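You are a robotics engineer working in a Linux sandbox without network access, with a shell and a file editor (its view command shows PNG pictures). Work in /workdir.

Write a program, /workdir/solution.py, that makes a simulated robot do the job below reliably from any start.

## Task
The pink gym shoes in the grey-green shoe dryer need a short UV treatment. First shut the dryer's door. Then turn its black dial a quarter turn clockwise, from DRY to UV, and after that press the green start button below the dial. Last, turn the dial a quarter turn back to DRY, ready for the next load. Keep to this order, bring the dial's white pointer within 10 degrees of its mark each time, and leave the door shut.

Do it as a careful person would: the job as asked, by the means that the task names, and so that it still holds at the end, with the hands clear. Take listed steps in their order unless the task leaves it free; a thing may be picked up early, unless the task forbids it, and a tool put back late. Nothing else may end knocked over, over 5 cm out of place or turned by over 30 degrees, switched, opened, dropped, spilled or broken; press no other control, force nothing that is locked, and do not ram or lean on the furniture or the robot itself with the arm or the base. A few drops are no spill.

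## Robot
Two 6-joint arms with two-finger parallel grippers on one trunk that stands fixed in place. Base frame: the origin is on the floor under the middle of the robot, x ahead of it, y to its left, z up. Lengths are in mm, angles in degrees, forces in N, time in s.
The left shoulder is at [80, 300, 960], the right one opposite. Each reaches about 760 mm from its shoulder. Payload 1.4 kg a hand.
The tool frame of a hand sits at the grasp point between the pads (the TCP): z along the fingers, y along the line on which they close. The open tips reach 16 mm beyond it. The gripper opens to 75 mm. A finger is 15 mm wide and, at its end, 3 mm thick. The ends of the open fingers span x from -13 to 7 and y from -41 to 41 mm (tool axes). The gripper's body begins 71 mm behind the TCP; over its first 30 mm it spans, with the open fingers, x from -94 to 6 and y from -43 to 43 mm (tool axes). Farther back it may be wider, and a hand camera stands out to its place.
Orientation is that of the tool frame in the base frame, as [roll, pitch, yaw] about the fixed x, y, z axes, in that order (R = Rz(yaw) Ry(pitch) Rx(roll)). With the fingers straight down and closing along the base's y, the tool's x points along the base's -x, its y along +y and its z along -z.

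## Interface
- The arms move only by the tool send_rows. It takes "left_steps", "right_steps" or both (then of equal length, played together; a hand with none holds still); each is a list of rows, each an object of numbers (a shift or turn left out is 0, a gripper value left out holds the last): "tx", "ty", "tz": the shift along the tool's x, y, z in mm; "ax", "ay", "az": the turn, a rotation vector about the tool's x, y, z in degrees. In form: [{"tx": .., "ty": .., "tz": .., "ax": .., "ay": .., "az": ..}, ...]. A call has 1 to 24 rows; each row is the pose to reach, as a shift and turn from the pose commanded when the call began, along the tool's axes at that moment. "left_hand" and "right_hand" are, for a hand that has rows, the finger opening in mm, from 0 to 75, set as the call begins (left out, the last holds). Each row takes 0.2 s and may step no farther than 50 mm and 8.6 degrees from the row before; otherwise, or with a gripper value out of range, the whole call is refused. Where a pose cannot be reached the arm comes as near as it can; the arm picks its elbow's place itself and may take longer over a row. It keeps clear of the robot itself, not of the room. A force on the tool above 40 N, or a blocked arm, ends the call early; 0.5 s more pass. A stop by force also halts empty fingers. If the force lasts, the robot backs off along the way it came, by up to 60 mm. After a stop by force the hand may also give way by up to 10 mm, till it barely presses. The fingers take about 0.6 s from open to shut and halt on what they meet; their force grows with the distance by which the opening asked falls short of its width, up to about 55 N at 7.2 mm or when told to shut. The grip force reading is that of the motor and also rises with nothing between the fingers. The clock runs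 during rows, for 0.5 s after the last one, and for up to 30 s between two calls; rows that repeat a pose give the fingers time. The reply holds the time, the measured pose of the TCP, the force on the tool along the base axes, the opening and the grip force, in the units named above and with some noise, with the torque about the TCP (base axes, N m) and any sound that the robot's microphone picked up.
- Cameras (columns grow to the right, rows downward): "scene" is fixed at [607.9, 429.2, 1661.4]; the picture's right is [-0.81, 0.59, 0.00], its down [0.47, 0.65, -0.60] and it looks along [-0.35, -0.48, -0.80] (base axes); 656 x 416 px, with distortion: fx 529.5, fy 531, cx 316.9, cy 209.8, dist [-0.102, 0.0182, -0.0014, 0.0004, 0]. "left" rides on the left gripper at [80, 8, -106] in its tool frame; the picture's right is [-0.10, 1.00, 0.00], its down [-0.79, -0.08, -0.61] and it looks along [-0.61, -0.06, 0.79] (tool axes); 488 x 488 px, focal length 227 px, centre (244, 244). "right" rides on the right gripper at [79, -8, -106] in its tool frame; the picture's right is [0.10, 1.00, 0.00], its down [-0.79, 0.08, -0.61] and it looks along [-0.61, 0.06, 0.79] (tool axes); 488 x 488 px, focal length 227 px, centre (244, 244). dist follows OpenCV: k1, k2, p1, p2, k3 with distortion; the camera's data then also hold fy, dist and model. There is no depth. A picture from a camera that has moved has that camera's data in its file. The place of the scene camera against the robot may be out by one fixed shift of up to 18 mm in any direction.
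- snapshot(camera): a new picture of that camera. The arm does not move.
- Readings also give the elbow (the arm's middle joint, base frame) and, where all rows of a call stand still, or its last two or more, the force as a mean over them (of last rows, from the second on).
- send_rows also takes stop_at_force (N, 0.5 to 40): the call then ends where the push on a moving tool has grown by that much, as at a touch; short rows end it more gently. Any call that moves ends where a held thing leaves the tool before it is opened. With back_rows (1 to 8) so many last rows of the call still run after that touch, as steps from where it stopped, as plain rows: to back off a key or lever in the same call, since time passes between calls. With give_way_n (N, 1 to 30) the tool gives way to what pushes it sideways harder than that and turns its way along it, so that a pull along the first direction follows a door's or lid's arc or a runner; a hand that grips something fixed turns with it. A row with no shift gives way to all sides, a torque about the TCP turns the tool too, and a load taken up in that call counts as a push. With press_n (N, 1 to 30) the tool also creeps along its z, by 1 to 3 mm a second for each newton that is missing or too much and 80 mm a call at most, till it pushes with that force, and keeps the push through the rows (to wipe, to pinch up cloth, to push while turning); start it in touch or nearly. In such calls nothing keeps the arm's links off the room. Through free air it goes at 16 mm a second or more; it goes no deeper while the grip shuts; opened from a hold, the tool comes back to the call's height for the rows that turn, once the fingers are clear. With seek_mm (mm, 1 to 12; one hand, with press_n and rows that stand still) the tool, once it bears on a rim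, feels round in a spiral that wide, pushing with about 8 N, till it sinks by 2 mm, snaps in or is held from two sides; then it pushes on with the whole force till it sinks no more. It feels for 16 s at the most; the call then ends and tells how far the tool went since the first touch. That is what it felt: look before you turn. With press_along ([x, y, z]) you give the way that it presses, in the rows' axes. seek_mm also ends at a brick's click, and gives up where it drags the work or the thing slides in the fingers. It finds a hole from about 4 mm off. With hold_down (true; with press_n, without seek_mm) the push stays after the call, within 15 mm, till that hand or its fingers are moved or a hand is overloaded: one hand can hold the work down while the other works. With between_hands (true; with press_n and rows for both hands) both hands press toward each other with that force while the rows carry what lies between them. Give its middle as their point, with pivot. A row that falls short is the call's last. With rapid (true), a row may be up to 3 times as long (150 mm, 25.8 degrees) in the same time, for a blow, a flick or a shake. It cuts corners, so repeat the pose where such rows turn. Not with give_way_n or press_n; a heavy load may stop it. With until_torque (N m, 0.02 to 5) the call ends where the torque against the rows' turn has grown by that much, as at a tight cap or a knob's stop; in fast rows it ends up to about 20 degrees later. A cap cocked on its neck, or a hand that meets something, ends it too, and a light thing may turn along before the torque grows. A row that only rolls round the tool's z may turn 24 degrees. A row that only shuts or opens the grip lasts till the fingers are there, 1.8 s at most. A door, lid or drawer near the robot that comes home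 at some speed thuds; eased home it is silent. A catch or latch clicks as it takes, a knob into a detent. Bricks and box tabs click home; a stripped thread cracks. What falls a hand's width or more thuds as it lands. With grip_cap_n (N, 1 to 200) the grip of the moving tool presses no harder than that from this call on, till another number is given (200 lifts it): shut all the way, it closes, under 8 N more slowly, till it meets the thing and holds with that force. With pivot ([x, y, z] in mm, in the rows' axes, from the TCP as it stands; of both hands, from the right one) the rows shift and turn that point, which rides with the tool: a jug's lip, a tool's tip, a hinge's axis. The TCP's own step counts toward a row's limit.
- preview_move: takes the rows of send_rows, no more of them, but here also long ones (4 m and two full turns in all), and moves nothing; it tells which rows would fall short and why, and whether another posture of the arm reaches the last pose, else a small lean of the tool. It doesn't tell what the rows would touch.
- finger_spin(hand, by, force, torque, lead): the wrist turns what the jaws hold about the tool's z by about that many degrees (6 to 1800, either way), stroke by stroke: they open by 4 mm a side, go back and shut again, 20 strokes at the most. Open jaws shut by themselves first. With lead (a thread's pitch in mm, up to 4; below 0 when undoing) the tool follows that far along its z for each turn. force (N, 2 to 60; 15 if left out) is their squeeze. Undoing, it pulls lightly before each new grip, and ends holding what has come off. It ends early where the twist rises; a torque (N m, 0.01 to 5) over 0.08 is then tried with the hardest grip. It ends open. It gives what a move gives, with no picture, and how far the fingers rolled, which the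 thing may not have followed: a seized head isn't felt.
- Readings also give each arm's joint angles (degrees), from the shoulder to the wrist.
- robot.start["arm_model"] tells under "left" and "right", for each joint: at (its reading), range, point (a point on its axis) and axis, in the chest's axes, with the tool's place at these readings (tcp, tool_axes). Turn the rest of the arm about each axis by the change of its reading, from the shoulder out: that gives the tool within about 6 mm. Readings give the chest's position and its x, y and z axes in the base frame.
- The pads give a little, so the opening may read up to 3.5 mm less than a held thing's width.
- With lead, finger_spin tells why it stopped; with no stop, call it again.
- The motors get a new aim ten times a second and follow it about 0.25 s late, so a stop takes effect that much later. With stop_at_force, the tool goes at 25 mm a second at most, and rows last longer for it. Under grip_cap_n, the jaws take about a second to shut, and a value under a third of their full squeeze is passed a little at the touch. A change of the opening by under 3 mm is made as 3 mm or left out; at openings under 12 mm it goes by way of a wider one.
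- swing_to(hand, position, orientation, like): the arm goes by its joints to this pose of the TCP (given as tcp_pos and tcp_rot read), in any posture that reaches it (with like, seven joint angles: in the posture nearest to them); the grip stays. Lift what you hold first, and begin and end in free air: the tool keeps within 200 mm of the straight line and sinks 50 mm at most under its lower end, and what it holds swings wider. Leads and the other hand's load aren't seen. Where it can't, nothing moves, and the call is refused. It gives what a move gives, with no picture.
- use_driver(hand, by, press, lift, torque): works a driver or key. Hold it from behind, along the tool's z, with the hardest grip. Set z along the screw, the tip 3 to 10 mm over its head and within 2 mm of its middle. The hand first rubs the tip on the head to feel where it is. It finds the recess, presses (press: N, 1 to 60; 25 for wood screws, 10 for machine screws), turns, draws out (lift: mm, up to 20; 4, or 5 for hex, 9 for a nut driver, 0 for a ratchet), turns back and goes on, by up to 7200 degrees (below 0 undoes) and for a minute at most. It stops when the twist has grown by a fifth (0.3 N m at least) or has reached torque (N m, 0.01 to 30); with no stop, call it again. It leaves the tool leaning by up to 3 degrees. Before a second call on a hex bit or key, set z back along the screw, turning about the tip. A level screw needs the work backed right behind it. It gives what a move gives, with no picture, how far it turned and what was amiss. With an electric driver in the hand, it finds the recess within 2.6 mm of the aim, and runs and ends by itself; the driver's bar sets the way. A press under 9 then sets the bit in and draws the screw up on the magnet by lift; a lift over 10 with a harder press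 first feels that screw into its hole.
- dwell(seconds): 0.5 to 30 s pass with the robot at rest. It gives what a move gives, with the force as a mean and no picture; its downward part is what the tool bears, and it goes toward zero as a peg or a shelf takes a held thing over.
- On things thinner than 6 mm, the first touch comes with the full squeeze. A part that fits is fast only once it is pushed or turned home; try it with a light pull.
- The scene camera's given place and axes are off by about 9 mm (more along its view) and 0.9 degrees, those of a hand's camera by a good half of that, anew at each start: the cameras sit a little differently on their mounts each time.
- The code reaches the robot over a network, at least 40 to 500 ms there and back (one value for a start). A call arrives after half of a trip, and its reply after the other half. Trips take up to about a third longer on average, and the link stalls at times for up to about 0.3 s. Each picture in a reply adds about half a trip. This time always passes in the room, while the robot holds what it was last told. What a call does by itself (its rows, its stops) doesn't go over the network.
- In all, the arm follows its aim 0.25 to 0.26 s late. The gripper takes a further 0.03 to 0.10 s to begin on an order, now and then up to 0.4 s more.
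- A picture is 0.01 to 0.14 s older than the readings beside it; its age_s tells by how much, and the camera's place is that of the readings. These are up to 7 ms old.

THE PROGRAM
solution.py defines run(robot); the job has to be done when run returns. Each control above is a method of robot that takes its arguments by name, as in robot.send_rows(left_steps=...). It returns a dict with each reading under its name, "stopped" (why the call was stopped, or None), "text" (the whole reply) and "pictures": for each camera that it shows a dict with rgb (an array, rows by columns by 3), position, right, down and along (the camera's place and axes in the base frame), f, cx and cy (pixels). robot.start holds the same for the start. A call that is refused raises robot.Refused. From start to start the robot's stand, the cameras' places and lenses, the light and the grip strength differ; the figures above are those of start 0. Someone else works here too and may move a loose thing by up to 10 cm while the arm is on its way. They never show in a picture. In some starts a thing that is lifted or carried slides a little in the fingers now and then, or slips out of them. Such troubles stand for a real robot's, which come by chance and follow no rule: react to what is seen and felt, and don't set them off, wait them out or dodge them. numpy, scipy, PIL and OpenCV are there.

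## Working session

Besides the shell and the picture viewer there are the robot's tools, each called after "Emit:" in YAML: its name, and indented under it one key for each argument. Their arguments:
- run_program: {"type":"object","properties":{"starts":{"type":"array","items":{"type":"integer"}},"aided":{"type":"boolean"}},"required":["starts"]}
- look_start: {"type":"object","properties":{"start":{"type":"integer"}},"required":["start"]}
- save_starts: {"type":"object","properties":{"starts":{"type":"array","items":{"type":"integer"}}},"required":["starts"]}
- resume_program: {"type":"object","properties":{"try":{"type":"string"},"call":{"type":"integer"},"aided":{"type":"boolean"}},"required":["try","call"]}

Start 0 reads:
clock: 0.0
left_tcp_pos: [305.2, 298.3, 1032.8]
left_tcp_rot: [-179.8, -0.1, 179.7]
left_force: [-0.7, 0.3, -0.9]
left_torque: [-0.04, -0.02, -0.04]
left_finger_gap: 75.0
left_gripper_force: 0.1
left_joint angles: [0.2, 4.9, 0.0, 87.5, 87.8, 89.8, -0.1]
left_elbow: [101.9, 299.9, 1223.0]
right_tcp_pos: [269.8, -195.6, 1033.8]
right_tcp_rot: [179.6, 0.1, -179.9]
right_force: [-0.3, -0.6, 0.3]
right_torque: [0.05, 0.01, 0.04]
right_finger_gap: 75.0
right_gripper_force: 0.1
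right_joint angles: [22.1, 1.4, 0.0, 90.9, 87.5, 89.7, 22.1]
right_elbow: [84.2, -290.1, 1223.8]
chest position: [-0.0, 0.2, 960.1]
chest axes: [[1.0, 0.0, 0.0], [0.0, 1.0, 0.0], [0.0, 0.0, 1.0]]
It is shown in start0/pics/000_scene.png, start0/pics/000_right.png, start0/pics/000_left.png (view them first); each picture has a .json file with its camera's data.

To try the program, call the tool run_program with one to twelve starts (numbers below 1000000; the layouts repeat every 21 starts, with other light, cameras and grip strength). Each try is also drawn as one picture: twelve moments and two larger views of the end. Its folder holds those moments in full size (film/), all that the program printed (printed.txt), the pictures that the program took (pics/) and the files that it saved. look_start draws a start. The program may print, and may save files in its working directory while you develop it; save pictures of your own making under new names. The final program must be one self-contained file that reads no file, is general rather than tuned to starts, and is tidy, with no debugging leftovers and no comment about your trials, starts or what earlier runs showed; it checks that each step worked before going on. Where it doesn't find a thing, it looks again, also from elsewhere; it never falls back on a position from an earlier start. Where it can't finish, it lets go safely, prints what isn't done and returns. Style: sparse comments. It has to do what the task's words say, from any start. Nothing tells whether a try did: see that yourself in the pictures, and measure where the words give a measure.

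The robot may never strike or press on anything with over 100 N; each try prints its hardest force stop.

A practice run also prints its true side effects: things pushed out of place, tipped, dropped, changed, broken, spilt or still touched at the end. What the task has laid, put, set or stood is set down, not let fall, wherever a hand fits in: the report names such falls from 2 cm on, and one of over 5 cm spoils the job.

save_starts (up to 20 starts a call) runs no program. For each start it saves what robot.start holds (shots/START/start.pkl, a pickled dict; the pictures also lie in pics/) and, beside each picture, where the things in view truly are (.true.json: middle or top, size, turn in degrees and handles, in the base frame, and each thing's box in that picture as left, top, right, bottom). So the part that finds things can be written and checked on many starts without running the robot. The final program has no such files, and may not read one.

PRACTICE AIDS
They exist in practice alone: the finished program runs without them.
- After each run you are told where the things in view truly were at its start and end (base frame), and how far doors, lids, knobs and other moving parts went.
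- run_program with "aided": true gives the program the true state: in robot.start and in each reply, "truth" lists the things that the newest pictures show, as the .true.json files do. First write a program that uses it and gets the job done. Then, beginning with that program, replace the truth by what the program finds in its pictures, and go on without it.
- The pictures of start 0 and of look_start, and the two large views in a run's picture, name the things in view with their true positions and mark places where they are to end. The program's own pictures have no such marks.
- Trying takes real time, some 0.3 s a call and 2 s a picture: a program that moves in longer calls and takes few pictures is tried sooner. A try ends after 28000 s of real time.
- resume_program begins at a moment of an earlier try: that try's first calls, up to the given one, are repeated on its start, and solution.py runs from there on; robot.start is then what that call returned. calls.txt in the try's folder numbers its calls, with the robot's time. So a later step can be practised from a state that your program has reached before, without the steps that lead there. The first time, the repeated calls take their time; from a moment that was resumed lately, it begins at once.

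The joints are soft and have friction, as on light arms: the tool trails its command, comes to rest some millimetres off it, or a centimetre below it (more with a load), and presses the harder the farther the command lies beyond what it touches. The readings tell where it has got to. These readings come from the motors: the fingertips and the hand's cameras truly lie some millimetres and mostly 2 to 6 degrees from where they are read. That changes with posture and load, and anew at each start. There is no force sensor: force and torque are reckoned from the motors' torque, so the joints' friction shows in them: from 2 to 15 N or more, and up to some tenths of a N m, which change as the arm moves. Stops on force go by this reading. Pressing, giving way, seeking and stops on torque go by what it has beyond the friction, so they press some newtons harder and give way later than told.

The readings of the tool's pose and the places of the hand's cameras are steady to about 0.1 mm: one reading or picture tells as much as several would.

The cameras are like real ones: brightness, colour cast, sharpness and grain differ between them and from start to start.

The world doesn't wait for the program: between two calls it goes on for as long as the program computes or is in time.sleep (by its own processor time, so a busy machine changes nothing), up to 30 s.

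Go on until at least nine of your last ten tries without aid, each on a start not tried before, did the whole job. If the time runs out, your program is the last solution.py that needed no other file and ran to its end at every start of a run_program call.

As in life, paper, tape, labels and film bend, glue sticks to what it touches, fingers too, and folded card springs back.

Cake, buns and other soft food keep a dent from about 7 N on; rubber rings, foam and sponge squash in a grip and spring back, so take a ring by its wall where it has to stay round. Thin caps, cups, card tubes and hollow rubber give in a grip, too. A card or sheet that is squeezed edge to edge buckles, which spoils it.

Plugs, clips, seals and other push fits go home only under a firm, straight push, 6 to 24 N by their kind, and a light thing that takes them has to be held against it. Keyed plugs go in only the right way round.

```bash
cd /workdir; ls -laR . | head -50; cat start0/pics/*.json; nproc; python3 -c "import cv2, scipy, numpy; print(cv2.__version__, scipy.__version__, numpy.__version__)"; pip list 2>/dev/null
```

```text
.:
total 16
drwxr-xr-x  4 agent agent 4096 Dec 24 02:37 .
drwxr-xr-x 22 root  root  4096 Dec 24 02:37 ..
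drwxr-xr-x  2 agent agent 4096 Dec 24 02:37 pics
drwxr-xr-x  3 agent agent 4096 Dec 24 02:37 start0

./pics:
total 8
drwxr-xr-x 2 agent agent 4096 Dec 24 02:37 .
drwxr-xr-x 4 agent agent 4096 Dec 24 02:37 ..

./start0:
total 12
drwxr-xr-x 3 agent agent 4096 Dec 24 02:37 .
drwxr-xr-x 4 agent agent 4096 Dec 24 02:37 ..
drwxr-xr-x 2 agent agent 4096 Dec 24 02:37 pics

./start0/pics:
total 916
drwxr-xr-x 2 agent agent   4096 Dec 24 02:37 .
drwxr-xr-x 3 agent agent   4096 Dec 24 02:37 ..
-rw-r--r-- 1 agent agent    198 Jan  1  1970 000_left.json
-rw-r--r-- 1 agent agent 278524 Jan  1  1970 000_left.png
-rw-r--r-- 1 agent agent    196 Jan  1  1970 000_right.json
-rw-r--r-- 1 agent agent 300775 Jan  1  1970 000_right.png
-rw-r--r-- 1 agent agent    273 Jan  1  1970 000_scene.json
-rw-r--r-- 1 agent agent 334911 Jan  1  1970 000_scene.png
{"position": [225.5, 307.2, 1139.8], "right": [0.1016, 0.9948, -0.0049], "down": [0.7875, -0.0773, 0.6115], "along": [0.6079, -0.0659, -0.7913], "f": 227.1, "cx": 244.0, "cy": 244.0, "age_s": 0.121}{"position": [190.0, -203.7, 1139.3], "right": [-0.1006, 0.9949, 0.0058], "down": [0.7853, 0.0759, 0.6144], "along": [0.6109, 0.0664, -0.7889], "f": 227.1, "cx": 244.0, "cy": 244.0, "age_s": 0.13}{"position": [607.9, 429.2, 1661.4], "right": [-0.8081, 0.5891, 0.0], "down": [0.4716, 0.6469, -0.5993], "along": [-0.353, -0.4843, -0.8005], "f": 529.5, "cx": 316.9, "cy": 209.8, "fy": 531.0, "dist": [-0.102, 0.0182, -0.0014, 0.0004, 0], "model": "radial", "age_s": 0.125}2
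4.12.0 1.16.1 2.3.5
```

View /workdir/start0/pics/000_scene.png

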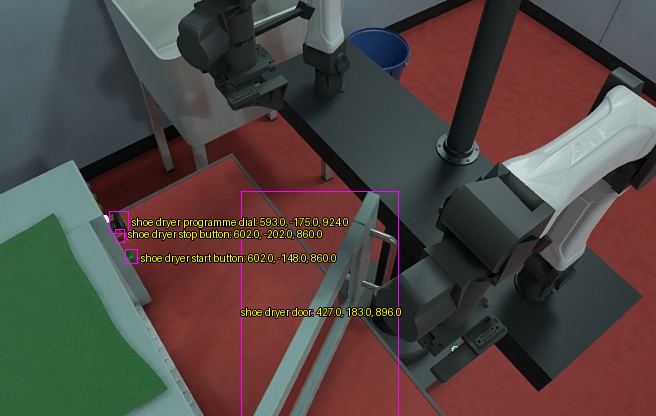

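View /workdir/start0/pics/000_right.png

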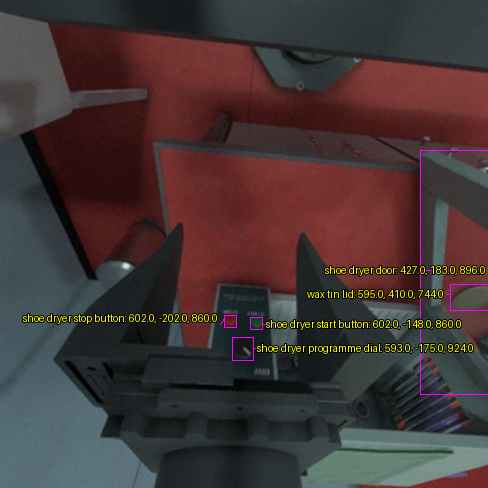

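View /workdir/start0/pics/000_left.png

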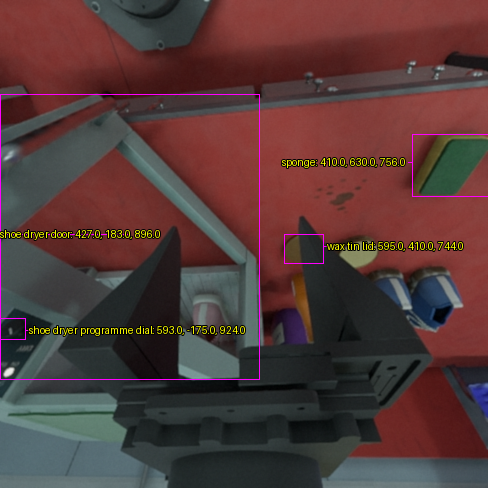

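Emit:
save_starts:
  starts: [0,1,2,3,4,5,6,7,8,9,10,11,12,13,14,15,16,17,18,19]

```text
shots/0: start.pkl, pics/000_scene.true.json, pics/000_right.true.json, pics/000_left.true.json
shots/1: start.pkl, pics/000_scene.true.json, pics/000_right.true.json, pics/000_left.true.json
shots/2: start.pkl, pics/000_scene.true.json, pics/000_right.true.json, pics/000_left.true.json
shots/3: start.pkl, pics/000_scene.true.json, pics/000_right.true.json, pics/000_left.true.json
shots/4: start.pkl, pics/000_scene.true.json, pics/000_right.true.json, pics/000_left.true.json
shots/5: start.pkl, pics/000_scene.true.json, pics/000_right.true.json, pics/000_left.true.json
shots/6: start.pkl, pics/000_scene.true.json, pics/000_right.true.json, pics/000_left.true.json
shots/7: start.pkl, pics/000_scene.true.json, pics/000_right.true.json, pics/000_left.true.json
shots/8: start.pkl, pics/000_scene.true.json, pics/000_right.true.json, pics/000_left.true.json
shots/9: start.pkl, pics/000_scene.true.json, pics/000_right.true.json, pics/000_left.true.json
shots/10: start.pkl, pics/000_scene.true.json, pics/000_right.true.json, pics/000_left.true.json
shots/11: start.pkl, pics/000_scene.true.json, pics/000_right.true.json, pics/000_left.true.json
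shots/12: start.pkl, pics/000_scene.true.json, pics/000_right.true.json, pics/000_left.true.json
shots/13: start.pkl, pics/000_scene.true.json, pics/000_right.true.json, pics/000_left.true.json
shots/14: start.pkl, pics/000_scene.true.json, pics/000_right.true.json, pics/000_left.true.json
shots/15: start.pkl, pics/000_scene.true.json, pics/000_right.true.json, pics/000_left.true.json
shots/16: start.pkl, pics/000_scene.true.json, pics/000_right.true.json, pics/000_left.true.json
shots/17: start.pkl, pics/000_scene.true.json, pics/000_right.true.json, pics/000_left.true.json
shots/18: start.pkl, pics/000_scene.true.json, pics/000_right.true.json, pics/000_left.true.json
shots/19: start.pkl, pics/000_scene.true.json, pics/000_right.true.json, pics/000_left.true.json
```

```bash
cd /workdir; ls shots/0 shots/0/pics; cat shots/0/pics/*.true.json; python3 -c "
import pickle, pprint, numpy as np
d=pickle.load(open('shots/0/start.pkl','rb'))
for k,v in d.items():
    if k=='pictures':
        for c,p in v.items(): print(c,{a:(b if a!='rgb' else b.shape) for a,b in p.items()})
    else: print(k, v)
"
```

```text
shots/0:
pics
start.pkl

shots/0/pics:
000_left.json
000_left.png
000_left.true.json
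000_right.json
000_right.png
000_right.true.json
000_scene.json
000_scene.png
000_scene.true.json
{"time_s": 0.0, "things": [{"name": "shoe dryer door", "centre": [427.0, 183.0, 896.0], "handles": [[262.0, 144.0, 896.0]], "moves": "turns", "axis": [0.0, 0.0, -1.0], "pivot": [608.0, 298.0, 752.0], "now": 60.0, "shut_open": [0.0, 115.0], "box": [0, 94, 259, 379]}, {"name": "shoe dryer programme dial", "centre": [593.0, -175.0, 924.0], "handles": [[589.0, -175.0, 924.0]], "moves": "turns", "axis": [1.0, 0.0, 0.0], "pivot": [607.0, -175.0, 924.0], "now": 0.0, "shut_open": [0.0, 90.0], "box": [0, 318, 25, 339]}, {"name": "shoe dryer start button", "centre": [602.0, -148.0, 860.0], "handles": [[596.0, -148.0, 860.0]], "moves": "slides", "axis": [1.0, 0.0, 0.0], "now": -0.0, "shut_open": [0.0, 4.0]}, {"name": "shoe dryer stop button", "centre": [602.0, -202.0, 860.0], "handles": [[596.0, -202.0, 860.0]], "moves": "slides", "axis": [1.0, 0.0, 0.0], "now": -0.0, "shut_open": [0.0, 4.0]}, {"name": "wax tin lid", "centre": [595.0, 410.0, 744.0], "size": [94.0, 92.0, 9.0], "yaw": -90.0, "tilt": 0, "foot_top_z": [740.0, 749.0], "box": [284, 234, 323, 263]}, {"name": "sponge", "centre": [410.0, 630.0, 756.0], "corners": [[457.0, 656.0, 743.0], [368.0, 664.0, 743.0], [363.0, 604.0, 743.0], [452.0, 596.0, 757.0]], "top_z": 772.0, "box": [412, 134, 488, 196]}]}{"time_s": 0.0, "things": [{"name": "shoe dryer door", "centre": [427.0, 183.0, 896.0], "handles": [[262.0, 144.0, 896.0]], "moves": "turns", "axis": [0.0, 0.0, -1.0], "pivot": [608.0, 298.0, 752.0], "now": 60.0, "shut_open": [0.0, 115.0], "box": [420, 150, 488, 394]}, {"name": "shoe dryer programme dial", "centre": [593.0, -175.0, 924.0], "handles": [[589.0, -175.0, 924.0]], "moves": "turns", "axis": [1.0, 0.0, 0.0], "pivot": [607.0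, -175.0, 924.0], "now": 0.0, "shut_open": [0.0, 90.0], "box": [232, 337, 253, 360]}, {"name": "shoe dryer start button", "centre": [602.0, -148.0, 860.0], "handles": [[596.0, -148.0, 860.0]], "moves": "slides", "axis": [1.0, 0.0, 0.0], "now": -0.0, "shut_open": [0.0, 4.0], "box": [250, 317, 262, 329]}, {"name": "shoe dryer stop button", "centre": [602.0, -202.0, 860.0], "handles": [[596.0, -202.0, 860.0]], "moves": "slides", "axis": [1.0, 0.0, 0.0], "now": -0.0, "shut_open": [0.0, 4.0], "box": [224, 315, 236, 327]}, {"name": "wax tin lid", "centre": [595.0, 410.0, 744.0], "size": [94.0, 92.0, 9.0], "yaw": -90.0, "tilt": 0, "foot_top_z": [740.0, 749.0], "box": [450, 284, 488, 310]}, {"name": "sponge", "centre": [410.0, 630.0, 756.0], "corners": [[457.0, 656.0, 743.0], [368.0, 664.0, 743.0], [363.0, 604.0, 743.0], [452.0, 596.0, 757.0]], "top_z": 772.0}]}{"time_s": 0.0, "things": [{"name": "shoe dryer door", "centre": [427.0, 183.0, 896.0], "handles": [[262.0, 144.0, 896.0]], "moves": "turns", "axis": [0.0, 0.0, -1.0], "pivot": [608.0, 298.0, 752.0], "now": 60.0, "shut_open": [0.0, 115.0], "box": [241, 191, 398, 436]}, {"name": "shoe dryer programme dial", "centre": [593.0, -175.0, 924.0], "handles": [[589.0, -175.0, 924.0]], "moves": "turns", "axis": [1.0, 0.0, 0.0], "pivot": [607.0, -175.0, 924.0], "now": 0.0, "shut_open": [0.0, 90.0], "box": [109, 211, 128, 233]}, {"name": "shoe dryer start button", "centre": [602.0, -148.0, 860.0], "handles": [[596.0, -148.0, 860.0]], "moves": "slides", "axis": [1.0, 0.0, 0.0], "now": -0.0, "shut_open": [0.0, 4.0], "box": [125, 249, 137, 263]}, {"name": "shoe dryer stop button", "centre": [602.0, -202.0, 860.0], "handles": [[596.0, -202.0, 860.0]], "moves": "slides", "axis": [1.0, 0.0, 0.0], "now": -0.0, "shut_open": [0.0, 4.0], "box":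 [115, 229, 124, 242]}, {"name": "wax tin lid", "centre": [595.0, 410.0, 744.0], "size": [94.0, 92.0, 9.0], "yaw": -90.0, "tilt": 0, "foot_top_z": [740.0, 749.0]}, {"name": "sponge", "centre": [410.0, 630.0, 756.0], "corners": [[457.0, 656.0, 743.0], [368.0, 664.0, 743.0], [363.0, 604.0, 743.0], [452.0, 596.0, 757.0]], "top_z": 772.0}]}stopped None
text clock: 0.0
left_tcp_pos: [305.2, 298.3, 1032.8]
left_tcp_rot: [-179.8, -0.1, 179.7]
left_force: [-0.7, 0.3, -0.9]
left_torque: [-0.04, -0.02, -0.04]
left_finger_gap: 75.0
left_gripper_force: 0.1
left_joint angles: [0.2, 4.9, 0.0, 87.5, 87.8, 89.8, -0.1]
left_elbow: [101.9, 299.9, 1223.0]
right_tcp_pos: [269.8, -195.6, 1033.8]
right_tcp_rot: [179.6, 0.1, -179.9]
right_force: [-0.3, -0.6, 0.3]
right_torque: [0.05, 0.01, 0.04]
right_finger_gap: 75.0
right_gripper_force: 0.1
right_joint angles: [22.1, 1.4, 0.0, 90.9, 87.5, 89.7, 22.1]
right_elbow: [84.2, -290.1, 1223.8]
chest position: [-0.0, 0.2, 960.1]
chest axes: [[1.0, 0.0, 0.0], [0.0, 1.0, 0.0], [0.0, 0.0, 1.0]]
clock 0.0
left_tcp_pos [305.2, 298.3, 1032.8]
left_tcp_rot [-179.8, -0.1, 179.7]
left_force [-0.7, 0.3, -0.9]
left_torque [-0.04, -0.02, -0.04]
left_finger_gap 75.0
left_gripper_force 0.1
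left_joint angles [0.2, 4.9, 0.0, 87.5, 87.8, 89.8, -0.1]
left_elbow [101.9, 299.9, 1223.0]
right_tcp_pos [269.8, -195.6, 1033.8]
right_tcp_rot [179.6, 0.1, -179.9]
right_force [-0.3, -0.6, 0.3]
right_torque [0.05, 0.01, 0.04]
right_finger_gap 75.0
right_gripper_force 0.1
right_joint angles [22.1, 1.4, 0.0, 90.9, 87.5, 89.7, 22.1]
right_elbow [84.2, -290.1, 1223.8]
chest position [-0.0, 0.2, 960.1]
chest axes [[1.0, 0.0, 0.0], [0.0, 1.0, 0.0], [0.0, 0.0, 1.0]]
scene {'position': array([ 607.9,  429.2, 1661.4]), 'right': array([-0.8081,  0.5891,  0.    ]), 'down': array([ 0.4716,  0.6469, -0.5993]), 'along': array([-0.353 , -0.4843, -0.8005]), 'f': 529.5, 'cx': 316.9, 'cy': 209.8, 'fy': 531.0, 'dist': array([-0.102 ,  0.0182, -0.0014,  0.0004,  0.    ]), 'model': 'radial', 'age_s': 0.125, 'rgb': (416, 656, 3)}
right {'position': array([ 190. , -203.7, 1139.3]), 'right': array([-0.1006,  0.9949,  0.0058]), 'down': array([0.7853, 0.0759, 0.6144]), 'along': array([ 0.6109,  0.0664, -0.7889]), 'f': 227.1, 'cx': 244.0, 'cy': 244.0, 'age_s': 0.13, 'rgb': (488, 488, 3)}
left {'position': array([ 225.5,  307.2, 1139.8]), 'right': array([ 0.1016,  0.9948, -0.0049]), 'down': array([ 0.7875, -0.0773,  0.6115]), 'along': array([ 0.6079, -0.0659, -0.7913]), 'f': 227.1, 'cx': 244.0, 'cy': 244.0, 'age_s': 0.121, 'rgb': (488, 488, 3)}
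arm_model {'left': {'at': [0.21, 4.87, 0.0, 87.46, 87.77, 89.77, -0.13], 'range': [[-148.0, 173.0], [-88.0, 118.0], [0.0, 0.0], [2.0, 175.0], [-88.0, 88.0], [2.0, 178.0], [-118.0, 118.0]], 'point': [[60.0, 300.0, -40.9], [80.0, 299.9, 0.0], [80.0, 299.9, 0.0], [102.4, 299.8, 263.0], [349.7, 298.9, 313.0], [389.0, 298.8, 238.9], [349.5, 298.8, 203.7]], 'axis': [[0.0, 0.0, -1.0], [0.0036, 1.0, 0.0], [0.0, 0.0, 0.0], [0.0036, 1.0, 0.0], [0.0036, 1.0, 0.0], [1.0, -0.0036, -0.0019], [0.0019, 0.0041, 1.0]], 'slides': [False, False, False, False, False, False, False], 'tcp': [305.2, 298.5, 72.8], 'tool_axes': [[-1.0, 0.0058, 0.0019], [0.0058, 1.0, -0.0041], [-0.0019, -0.0041, -1.0]]}, 'right': {'at': [22.15, 1.36, 0.0, 90.91, 87.49, 89.66, 22.08], 'range': [[-148.0, 173.0], [-88.0, 118.0], [0.0, 0.0], [2.0, 175.0], [-88.0, 88.0], [2.0, 178.0], [-118.0, 118.0]], 'point': [[60.0, -300.0, -40.9], [78.5, -292.4, 0.0], [78.5, -292.4, 0.0], [84.3, -290.1, 263.9], [313.3, -196.9, 314.2], [350.2, -181.9, 240.4], [313.6, -196.5, 204.9]], 'axis': [[0.0, 0.0, 1.0], [-0.377, 0.9262, 0.0], [0.0, 0.0, 0.0], [-0.377, 0.9262, 0.0], [-0.377, 0.9262, 0.0], [-0.9262, -0.377, -0.0042], [0.0016, 0.0071, -1.0]], 'slides': [False, False, False, False, False, False, False], 'tcp': [269.8, -195.7, 73.8], 'tool_axes': [[-1.0, -0.0012, -0.0016], [-0.0012, 1.0, 0.0071], [0.0016, 0.0071, -1.0]]}}
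```

```bash
cd /workdir; mkdir -p dev; cat > dev/mont.py <<'E'
import pickle, numpy as np, cv2, sys
def load(s): return pickle.load(open(f'/workdir/shots/{s}/start.pkl','rb'))
if __name__=='__main__':
    for part in range(4):
        ims=[]
        for s in range(part*6,min(20,part*6+6)):
            im=load(s)['pictures']['scene']['rgb'][:,:,::-1].copy()
            im=cv2.resize(im,(656,416))
            cv2.putText(im,str(s),(5,25),0,0.8,(0,255,255),2)
            ims.append(im)
        while len(ims)<6: ims.append(np.zeros_like(ims[0]))
        cv2.imwrite(f'dev/scene{part}.png',np.vstack([np.hstack(ims[i:i+2]) for i in (0,2,4)]))
E
python3 dev/mont.py
```

```text
(no output)
```

View /workdir/dev/scene0.png

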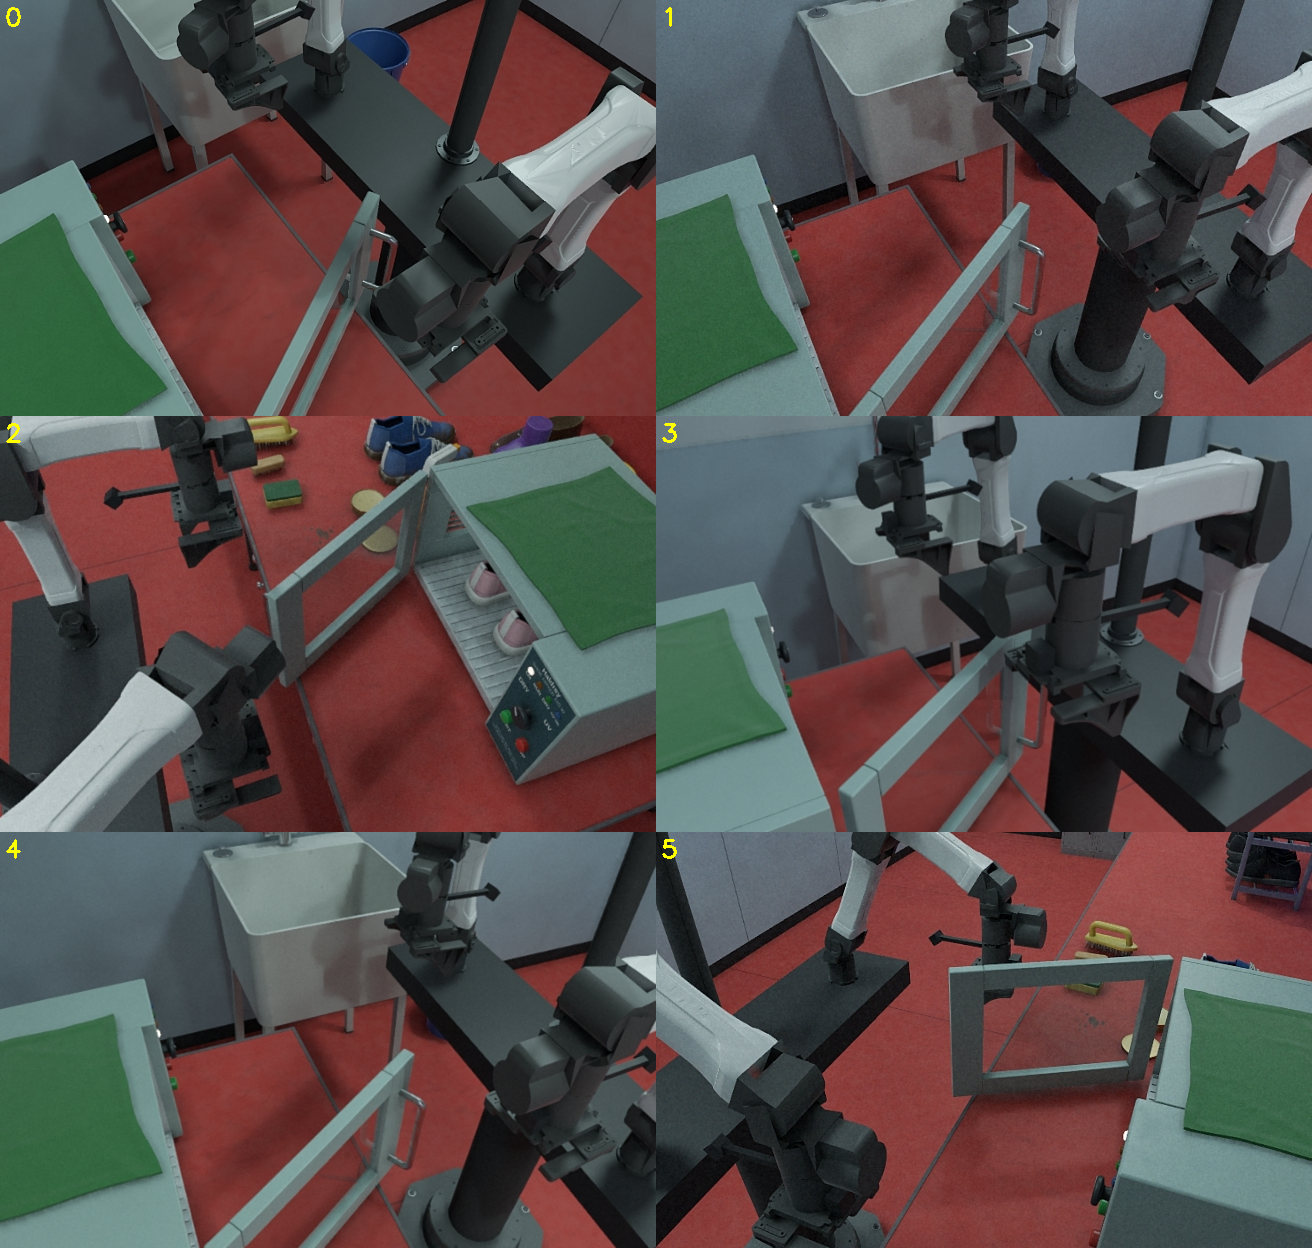

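View /workdir/dev/scene1.png

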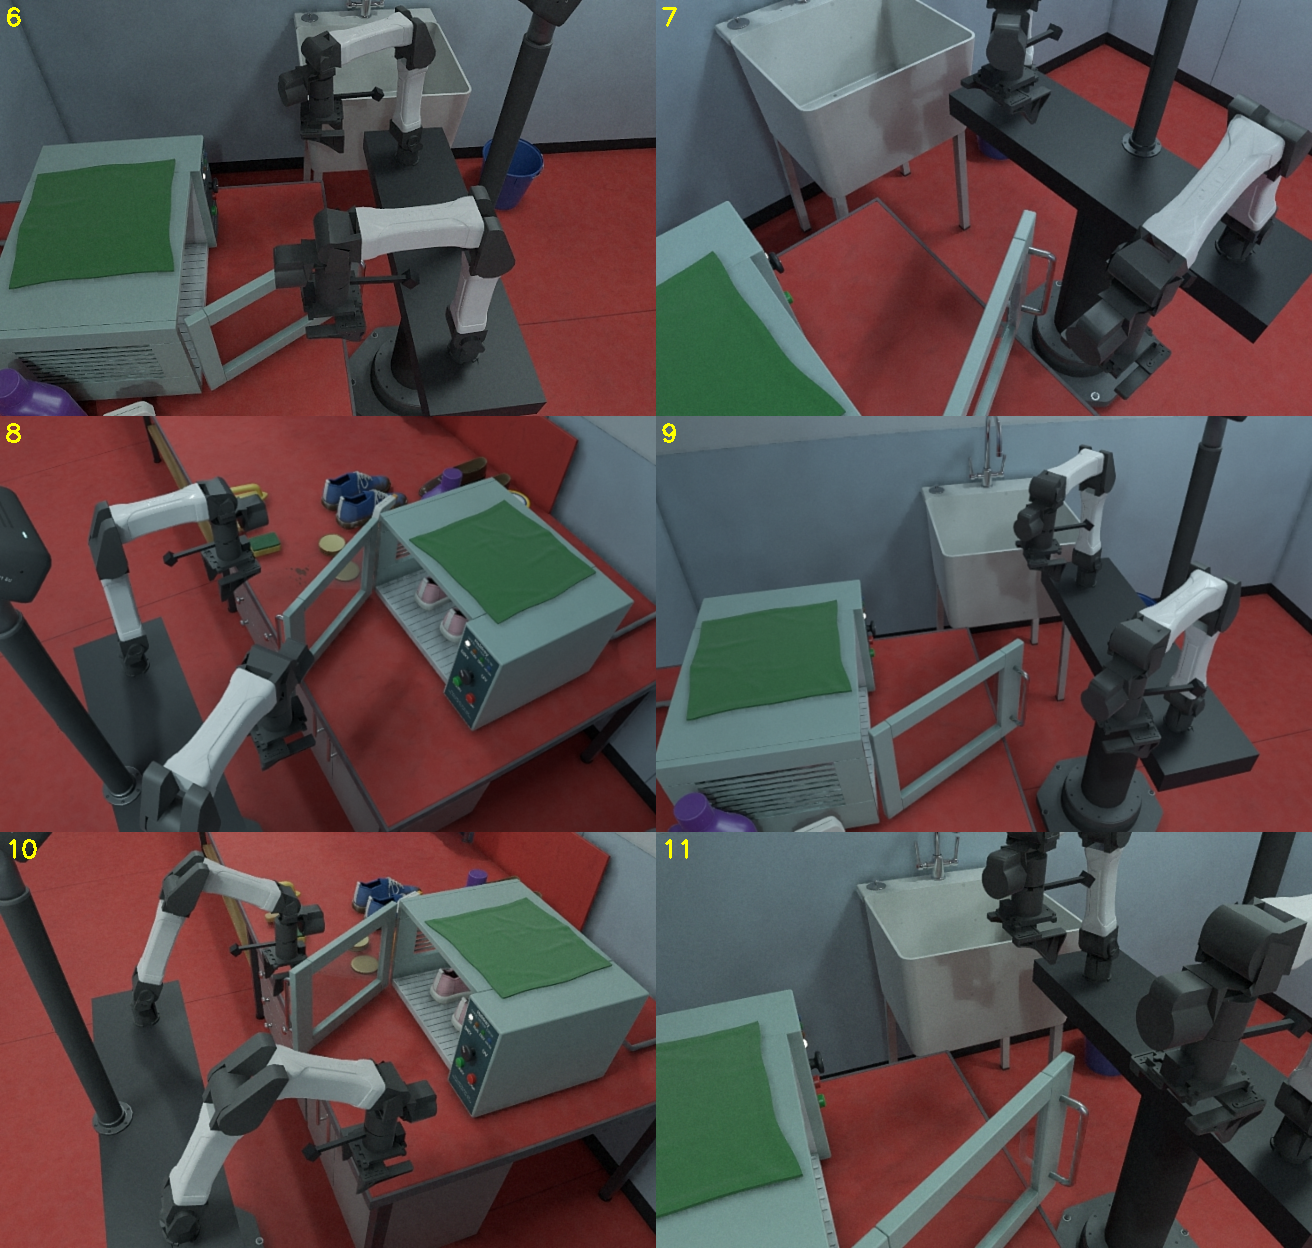

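```bash
cd /workdir; cat > dev/tab.py <<'E'
import json, glob, pickle
for s in range(21):
    th={}
    for f in glob.glob(f'shots/{s}/pics/*.true.json'):
        for t in json.load(open(f))['things']: th[t['name']]=t
    if not th: continue
    d=pickle.load(open(f'shots/{s}/start.pkl','rb'))
    print(s,'L',d['left_tcp_pos'],'R',d['right_tcp_pos'],'chest',d['chest position'], 'cam',d['pictures']['scene']['position'])
    for n,t in th.items():
        if 'dryer' in n: print('    ',n[11:],t['centre'],t['handles'],t.get('pivot'),t['axis'],t['now'],t['shut_open'])
    print('    ',[(n,t['centre']) for n,t in th.items() if 'dryer' not in n])
E
python3 dev/tab.py
```

```text
0 L [305.2, 298.3, 1032.8] R [269.8, -195.6, 1033.8] chest [-0.0, 0.2, 960.1] cam [ 607.9  429.2 1661.4]
     door [427.0, 183.0, 896.0] [[262.0, 144.0, 896.0]] [608.0, 298.0, 752.0] [0.0, 0.0, -1.0] 60.0 [0.0, 115.0]
     programme dial [593.0, -175.0, 924.0] [[589.0, -175.0, 924.0]] [607.0, -175.0, 924.0] [1.0, 0.0, 0.0] 0.0 [0.0, 90.0]
     start button [602.0, -148.0, 860.0] [[596.0, -148.0, 860.0]] None [1.0, 0.0, 0.0] -0.0 [0.0, 4.0]
     stop button [602.0, -202.0, 860.0] [[596.0, -202.0, 860.0]] None [1.0, 0.0, 0.0] -0.0 [0.0, 4.0]
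     [('wax tin lid', [595.0, 410.0, 744.0]), ('sponge', [410.0, 630.0, 756.0])]
1 L [306.2, 299.7, 1032.5] R [279.3, -180.4, 1033.1] chest [0.1, -0.1, 959.9] cam [ 756.8  551.2 1591.6]
     door [577.0, 183.0, 896.0] [[412.0, 144.0, 896.0]] [758.0, 298.0, 752.0] [0.0, 0.0, -1.0] 60.0 [0.0, 115.0]
     programme dial [743.0, -175.0, 924.0] [[739.0, -175.0, 924.0]] [757.0, -175.0, 924.0] [1.0, 0.0, 0.0] 0.0 [0.0, 90.0]
     start button [752.0, -148.0, 860.0] [[746.0, -148.0, 860.0]] None [1.0, 0.0, 0.0] -0.0 [0.0, 4.0]
     []
2 L [305.8, 297.6, 1031.0] R [249.1, -113.3, 1033.2] chest [0.1, -0.1, 960.0] cam [ 337.3 -362.7 1669.1]
     door [577.0, 233.0, 896.0] [[412.0, 194.0, 896.0]] [758.0, 348.0, 752.0] [0.0, 0.0, -1.0] 60.0 [0.0, 115.0]
     programme dial [743.0, -125.0, 924.0] [[739.0, -125.0, 924.0]] [757.0, -125.0, 924.0] [1.0, 0.0, 0.0] 0.0 [0.0, 90.0]
     start button [752.0, -98.0, 860.0] [[746.0, -98.0, 860.0]] None [1.0, 0.0, 0.0] -0.0 [0.0, 4.0]
     []
3 L [306.8, 299.7, 1031.5] R [285.9, -172.0, 1033.4] chest [-0.0, 0.1, 959.9] cam [ 676.   660.1 1426.4]
     door [427.0, 183.0, 896.0] [[262.0, 144.0, 896.0]] [608.0, 298.0, 752.0] [0.0, 0.0, -1.0] 60.0 [0.0, 115.0]
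     programme dial [593.0, -175.0, 924.0] [[589.0, -175.0, 924.0]] [607.0, -175.0, 924.0] [1.0, 0.0, 0.0] 0.0 [0.0, 90.0]
     start button [602.0, -148.0, 860.0] [[596.0, -148.0, 860.0]] None [1.0, 0.0, 0.0] -0.0 [0.0, 4.0]
     stop button [602.0, -202.0, 860.0] [[596.0, -202.0, 860.0]] None [1.0, 0.0, 0.0] -0.0 [0.0, 4.0]
     [('wax tin lid', [595.0, 410.0, 744.0]), ('sponge', [410.0, 630.0, 756.0])]
4 L [306.0, 301.9, 1032.9] R [237.9, -129.6, 1033.3] chest [0.1, 0.0, 960.1] cam [ 751.9  580.9 1570.8]
     door [577.0, 183.0, 896.0] [[412.0, 144.0, 896.0]] [758.0, 298.0, 752.0] [0.0, 0.0, -1.0] 60.0 [0.0, 115.0]
     programme dial [743.0, -175.0, 924.0] [[739.0, -175.0, 924.0]] [757.0, -175.0, 924.0] [1.0, 0.0, 0.0] 0.0 [0.0, 90.0]
     start button [752.0, -148.0, 860.0] [[746.0, -148.0, 860.0]] None [1.0, 0.0, 0.0] -0.0 [0.0, 4.0]
     []
5 L [397.0, 301.6, 885.1] R [393.9, -300.7, 884.4] chest [0.1, -0.0, 959.9] cam [ 743.9 -578.6 1464.3]
     door [577.0, 233.0, 896.0] [[412.0, 194.0, 896.0]] [758.0, 348.0, 752.0] [0.0, 0.0, -1.0] 60.0 [0.0, 115.0]
     programme dial [743.0, -125.0, 924.0] [[739.0, -125.0, 924.0]] [757.0, -125.0, 924.0] [1.0, 0.0, 0.0] 0.0 [0.0, 90.0]
     start button [752.0, -98.0, 860.0] [[746.0, -98.0, 860.0]] None [1.0, 0.0, 0.0] -0.0 [0.0, 4.0]
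     stop button [752.0, -152.0, 860.0] [[746.0, -152.0, 860.0]] None [1.0, 0.0, 0.0] -0.0 [0.0, 4.0]
     [('wax tin lid', [745.0, 460.0, 744.0]), ('sponge', [560.0, 680.0, 756.0])]
6 L [305.9, 302.1, 1032.8] R [267.7, -199.2, 1033.6] chest [0.1, -0.1, 959.8] cam [ 417.3  798.  1890.9]
     door [427.0, 183.0, 896.0] [[262.0, 144.0, 896.0]] [608.0, 298.0, 752.0] [0.0, 0.0, -1.0] 60.0 [0.0, 115.0]
     programme dial [593.0, -175.0, 924.0] [[589.0, -175.0, 924.0]] [607.0, -175.0, 924.0] [1.0, 0.0, 0.0] 0.0 [0.0, 90.0]
     start button [602.0, -148.0, 860.0] [[596.0, -148.0, 860.0]] None [1.0, 0.0, 0.0] -0.0 [0.0, 4.0]
     stop button [602.0, -202.0, 860.0] [[596.0, -202.0, 860.0]] None [1.0, 0.0, 0.0] -0.0 [0.0, 4.0]
     [('wax tin lid', [595.0, 410.0, 744.0]), ('sponge', [410.0, 630.0, 756.0])]
7 L [396.5, 300.6, 884.2] R [247.1, -122.7, 1036.2] chest [-0.1, 0.1, 959.8] cam [ 834.9  448.2 1626.4]
     door [577.0, 183.0, 896.0] [[412.0, 144.0, 896.0]] [758.0, 298.0, 752.0] [0.0, 0.0, -1.0] 60.0 [0.0, 115.0]
     programme dial [743.0, -175.0, 924.0] [[739.0, -175.0, 924.0]] [757.0, -175.0, 924.0] [1.0, 0.0, 0.0] 0.0 [0.0, 90.0]
     start button [752.0, -148.0, 860.0] [[746.0, -148.0, 860.0]] None [1.0, 0.0, 0.0] -0.0 [0.0, 4.0]
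     [('sponge', [560.0, 630.0, 756.0]), ('wax tin lid', [745.0, 410.0, 744.0])]
8 L [306.2, 298.3, 1033.3] R [235.7, -135.7, 1033.4] chest [-0.0, 0.1, 960.0] cam [ 156.6 -570.8 1912.9]
     door [577.0, 233.0, 896.0] [[412.0, 194.0, 896.0]] [758.0, 348.0, 752.0] [0.0, 0.0, -1.0] 60.0 [0.0, 115.0]
     programme dial [743.0, -125.0, 924.0] [[739.0, -125.0, 924.0]] [757.0, -125.0, 924.0] [1.0, 0.0, 0.0] 0.0 [0.0, 90.0]
     start button [752.0, -98.0, 860.0] [[746.0, -98.0, 860.0]] None [1.0, 0.0, 0.0] -0.0 [0.0, 4.0]
     []
9 L [271.7, 450.6, 1030.5] R [237.6, -136.4, 1033.8] chest [0.0, 0.0, 960.1] cam [ 711.6 1007.4 1794.8]
     door [577.0, 233.0, 896.0] [[412.0, 194.0, 896.0]] [758.0, 348.0, 752.0] [0.0, 0.0, -1.0] 60.0 [0.0, 115.0]
     programme dial [743.0, -125.0, 924.0] [[739.0, -125.0, 924.0]] [757.0, -125.0, 924.0] [1.0, 0.0, 0.0] 0.0 [0.0, 90.0]
     start button [752.0, -98.0, 860.0] [[746.0, -98.0, 860.0]] None [1.0, 0.0, 0.0] -0.0 [0.0, 4.0]
     []
10 L [398.5, 301.4, 885.8] R [397.6, -300.8, 884.4] chest [0.2, -0.0, 960.0] cam [ 165.1 -780.8 1788.6]
     door [577.0, 233.0, 896.0] [[412.0, 194.0, 896.0]] [758.0, 348.0, 752.0] [0.0, 0.0, -1.0] 60.0 [0.0, 115.0]
     programme dial [743.0, -125.0, 924.0] [[739.0, -125.0, 924.0]] [757.0, -125.0, 924.0] [1.0, 0.0, 0.0] 0.0 [0.0, 90.0]
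     start button [752.0, -98.0, 860.0] [[746.0, -98.0, 860.0]] None [1.0, 0.0, 0.0] -0.0 [0.0, 4.0]
     stop button [752.0, -152.0, 860.0] [[746.0, -152.0, 860.0]] None [1.0, 0.0, 0.0] -0.0 [0.0, 4.0]
     [('wax tin lid', [745.0, 460.0, 744.0]), ('sponge', [560.0, 680.0, 756.0])]
11 L [305.1, 302.7, 1032.6] R [285.2, -171.9, 1033.0] chest [0.0, -0.0, 960.0] cam [ 761.  632. 1471.]
     door [577.0, 233.0, 896.0] [[412.0, 194.0, 896.0]] [758.0, 348.0, 752.0] [0.0, 0.0, -1.0] 60.0 [0.0, 115.0]
     programme dial [743.0, -125.0, 924.0] [[739.0, -125.0, 924.0]] [757.0, -125.0, 924.0] [1.0, 0.0, 0.0] 0.0 [0.0, 90.0]
     start button [752.0, -98.0, 860.0] [[746.0, -98.0, 860.0]] None [1.0, 0.0, 0.0] -0.0 [0.0, 4.0]
     []
12 L [306.0, 300.2, 1032.3] R [236.3, -137.1, 1033.5] chest [0.2, 0.0, 960.0] cam [ 165.9 -504.8 1471.2]
     door [577.0, 233.0, 896.0] [[412.0, 194.0, 896.0]] [758.0, 348.0, 752.0] [0.0, 0.0, -1.0] 60.0 [0.0, 115.0]
     programme dial [743.0, -125.0, 924.0] [[739.0, -125.0, 924.0]] [757.0, -125.0, 924.0] [1.0, 0.0, 0.0] 0.0 [0.0, 90.0]
     start button [752.0, -98.0, 860.0] [[746.0, -98.0, 860.0]] None [1.0, 0.0, 0.0] -0.0 [0.0, 4.0]
     []
13 L [399.8, 299.8, 885.4] R [397.4, -302.9, 884.7] chest [-0.0, 0.0, 959.9] cam [ 612.9 -656.  1425.4]
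     door [577.0, 233.0, 896.0] [[412.0, 194.0, 896.0]] [758.0, 348.0, 752.0] [0.0, 0.0, -1.0] 60.0 [0.0, 115.0]
     programme dial [743.0, -125.0, 924.0] [[739.0, -125.0, 924.0]] [757.0, -125.0, 924.0] [1.0, 0.0, 0.0] 0.0 [0.0, 90.0]
     start button [752.0, -98.0, 860.0] [[746.0, -98.0, 860.0]] None [1.0, 0.0, 0.0] -0.0 [0.0, 4.0]
     stop button [752.0, -152.0, 860.0] [[746.0, -152.0, 860.0]] None [1.0, 0.0, 0.0] -0.0 [0.0, 4.0]
     [('wax tin lid', [745.0, 460.0, 744.0]), ('sponge', [560.0, 680.0, 756.0])]
14 L [305.6, 300.0, 1033.3] R [281.8, -178.4, 1033.0] chest [-0.0, -0.0, 959.9] cam [ 715.6  614.1 1520.3]
     door [577.0, 233.0, 896.0] [[412.0, 194.0, 896.0]] [758.0, 348.0, 752.0] [0.0, 0.0, -1.0] 60.0 [0.0, 115.0]
     programme dial [743.0, -125.0, 924.0] [[739.0, -125.0, 924.0]] [757.0, -125.0, 924.0] [1.0, 0.0, 0.0] 0.0 [0.0, 90.0]
     start button [752.0, -98.0, 860.0] [[746.0, -98.0, 860.0]] None [1.0, 0.0, 0.0] -0.0 [0.0, 4.0]
     []
15 L [306.1, 299.6, 1031.6] R [249.9, -112.4, 1032.4] chest [0.0, -0.1, 959.9] cam [ 750.1  613.3 1546.6]
     door [577.0, 233.0, 896.0] [[412.0, 194.0, 896.0]] [758.0, 348.0, 752.0] [0.0, 0.0, -1.0] 60.0 [0.0, 115.0]
     programme dial [743.0, -125.0, 924.0] [[739.0, -125.0, 924.0]] [757.0, -125.0, 924.0] [1.0, 0.0, 0.0] 0.0 [0.0, 90.0]
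     start button [752.0, -98.0, 860.0] [[746.0, -98.0, 860.0]] None [1.0, 0.0, 0.0] -0.0 [0.0, 4.0]
     []
16 L [306.5, 299.8, 1033.0] R [236.0, -133.8, 1033.8] chest [0.0, -0.0, 960.1] cam [ 769.6  588.  1559.9]
     door [577.0, 233.0, 896.0] [[412.0, 194.0, 896.0]] [758.0, 348.0, 752.0] [0.0, 0.0, -1.0] 60.0 [0.0, 115.0]
     programme dial [743.0, -125.0, 924.0] [[739.0, -125.0, 924.0]] [757.0, -125.0, 924.0] [1.0, 0.0, 0.0] 0.0 [0.0, 90.0]
     start button [752.0, -98.0, 860.0] [[746.0, -98.0, 860.0]] None [1.0, 0.0, 0.0] -0.0 [0.0, 4.0]
     []
17 L [305.0, 297.9, 1031.2] R [237.4, -136.1, 1033.7] chest [0.0, 0.1, 959.9] cam [ 851.6  824.6 1795. ]
     door [577.0, 233.0, 896.0] [[412.0, 194.0, 896.0]] [758.0, 348.0, 752.0] [0.0, 0.0, -1.0] 60.0 [0.0, 115.0]
     programme dial [743.0, -125.0, 924.0] [[739.0, -125.0, 924.0]] [757.0, -125.0, 924.0] [1.0, 0.0, 0.0] 0.0 [0.0, 90.0]
     start button [752.0, -98.0, 860.0] [[746.0, -98.0, 860.0]] None [1.0, 0.0, 0.0] -0.0 [0.0, 4.0]
     []
18 L [271.5, 450.6, 1030.3] R [283.2, -178.1, 1032.6] chest [-0.0, -0.0, 960.2] cam [ 634.3  770.4 1517.7]
     door [577.0, 233.0, 896.0] [[412.0, 194.0, 896.0]] [758.0, 348.0, 752.0] [0.0, 0.0, -1.0] 60.0 [0.0, 115.0]
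     programme dial [743.0, -125.0, 924.0] [[739.0, -125.0, 924.0]] [757.0, -125.0, 924.0] [1.0, 0.0, 0.0] 0.0 [0.0, 90.0]
     start button [752.0, -98.0, 860.0] [[746.0, -98.0, 860.0]] None [1.0, 0.0, 0.0] -0.0 [0.0, 4.0]
     []
19 L [271.2, 449.0, 1030.4] R [241.8, -133.7, 1036.4] chest [-0.2, 0.1, 960.0] cam [  -3.8 -736.5 1652.4]
     door [577.0, 233.0, 896.0] [[412.0, 194.0, 896.0]] [758.0, 348.0, 752.0] [0.0, 0.0, -1.0] 60.0 [0.0, 115.0]
     programme dial [743.0, -125.0, 924.0] [[739.0, -125.0, 924.0]] [757.0, -125.0, 924.0] [1.0, 0.0, 0.0] 0.0 [0.0, 90.0]
     start button [752.0, -98.0, 860.0] [[746.0, -98.0, 860.0]] None [1.0, 0.0, 0.0] -0.0 [0.0, 4.0]
     []
```

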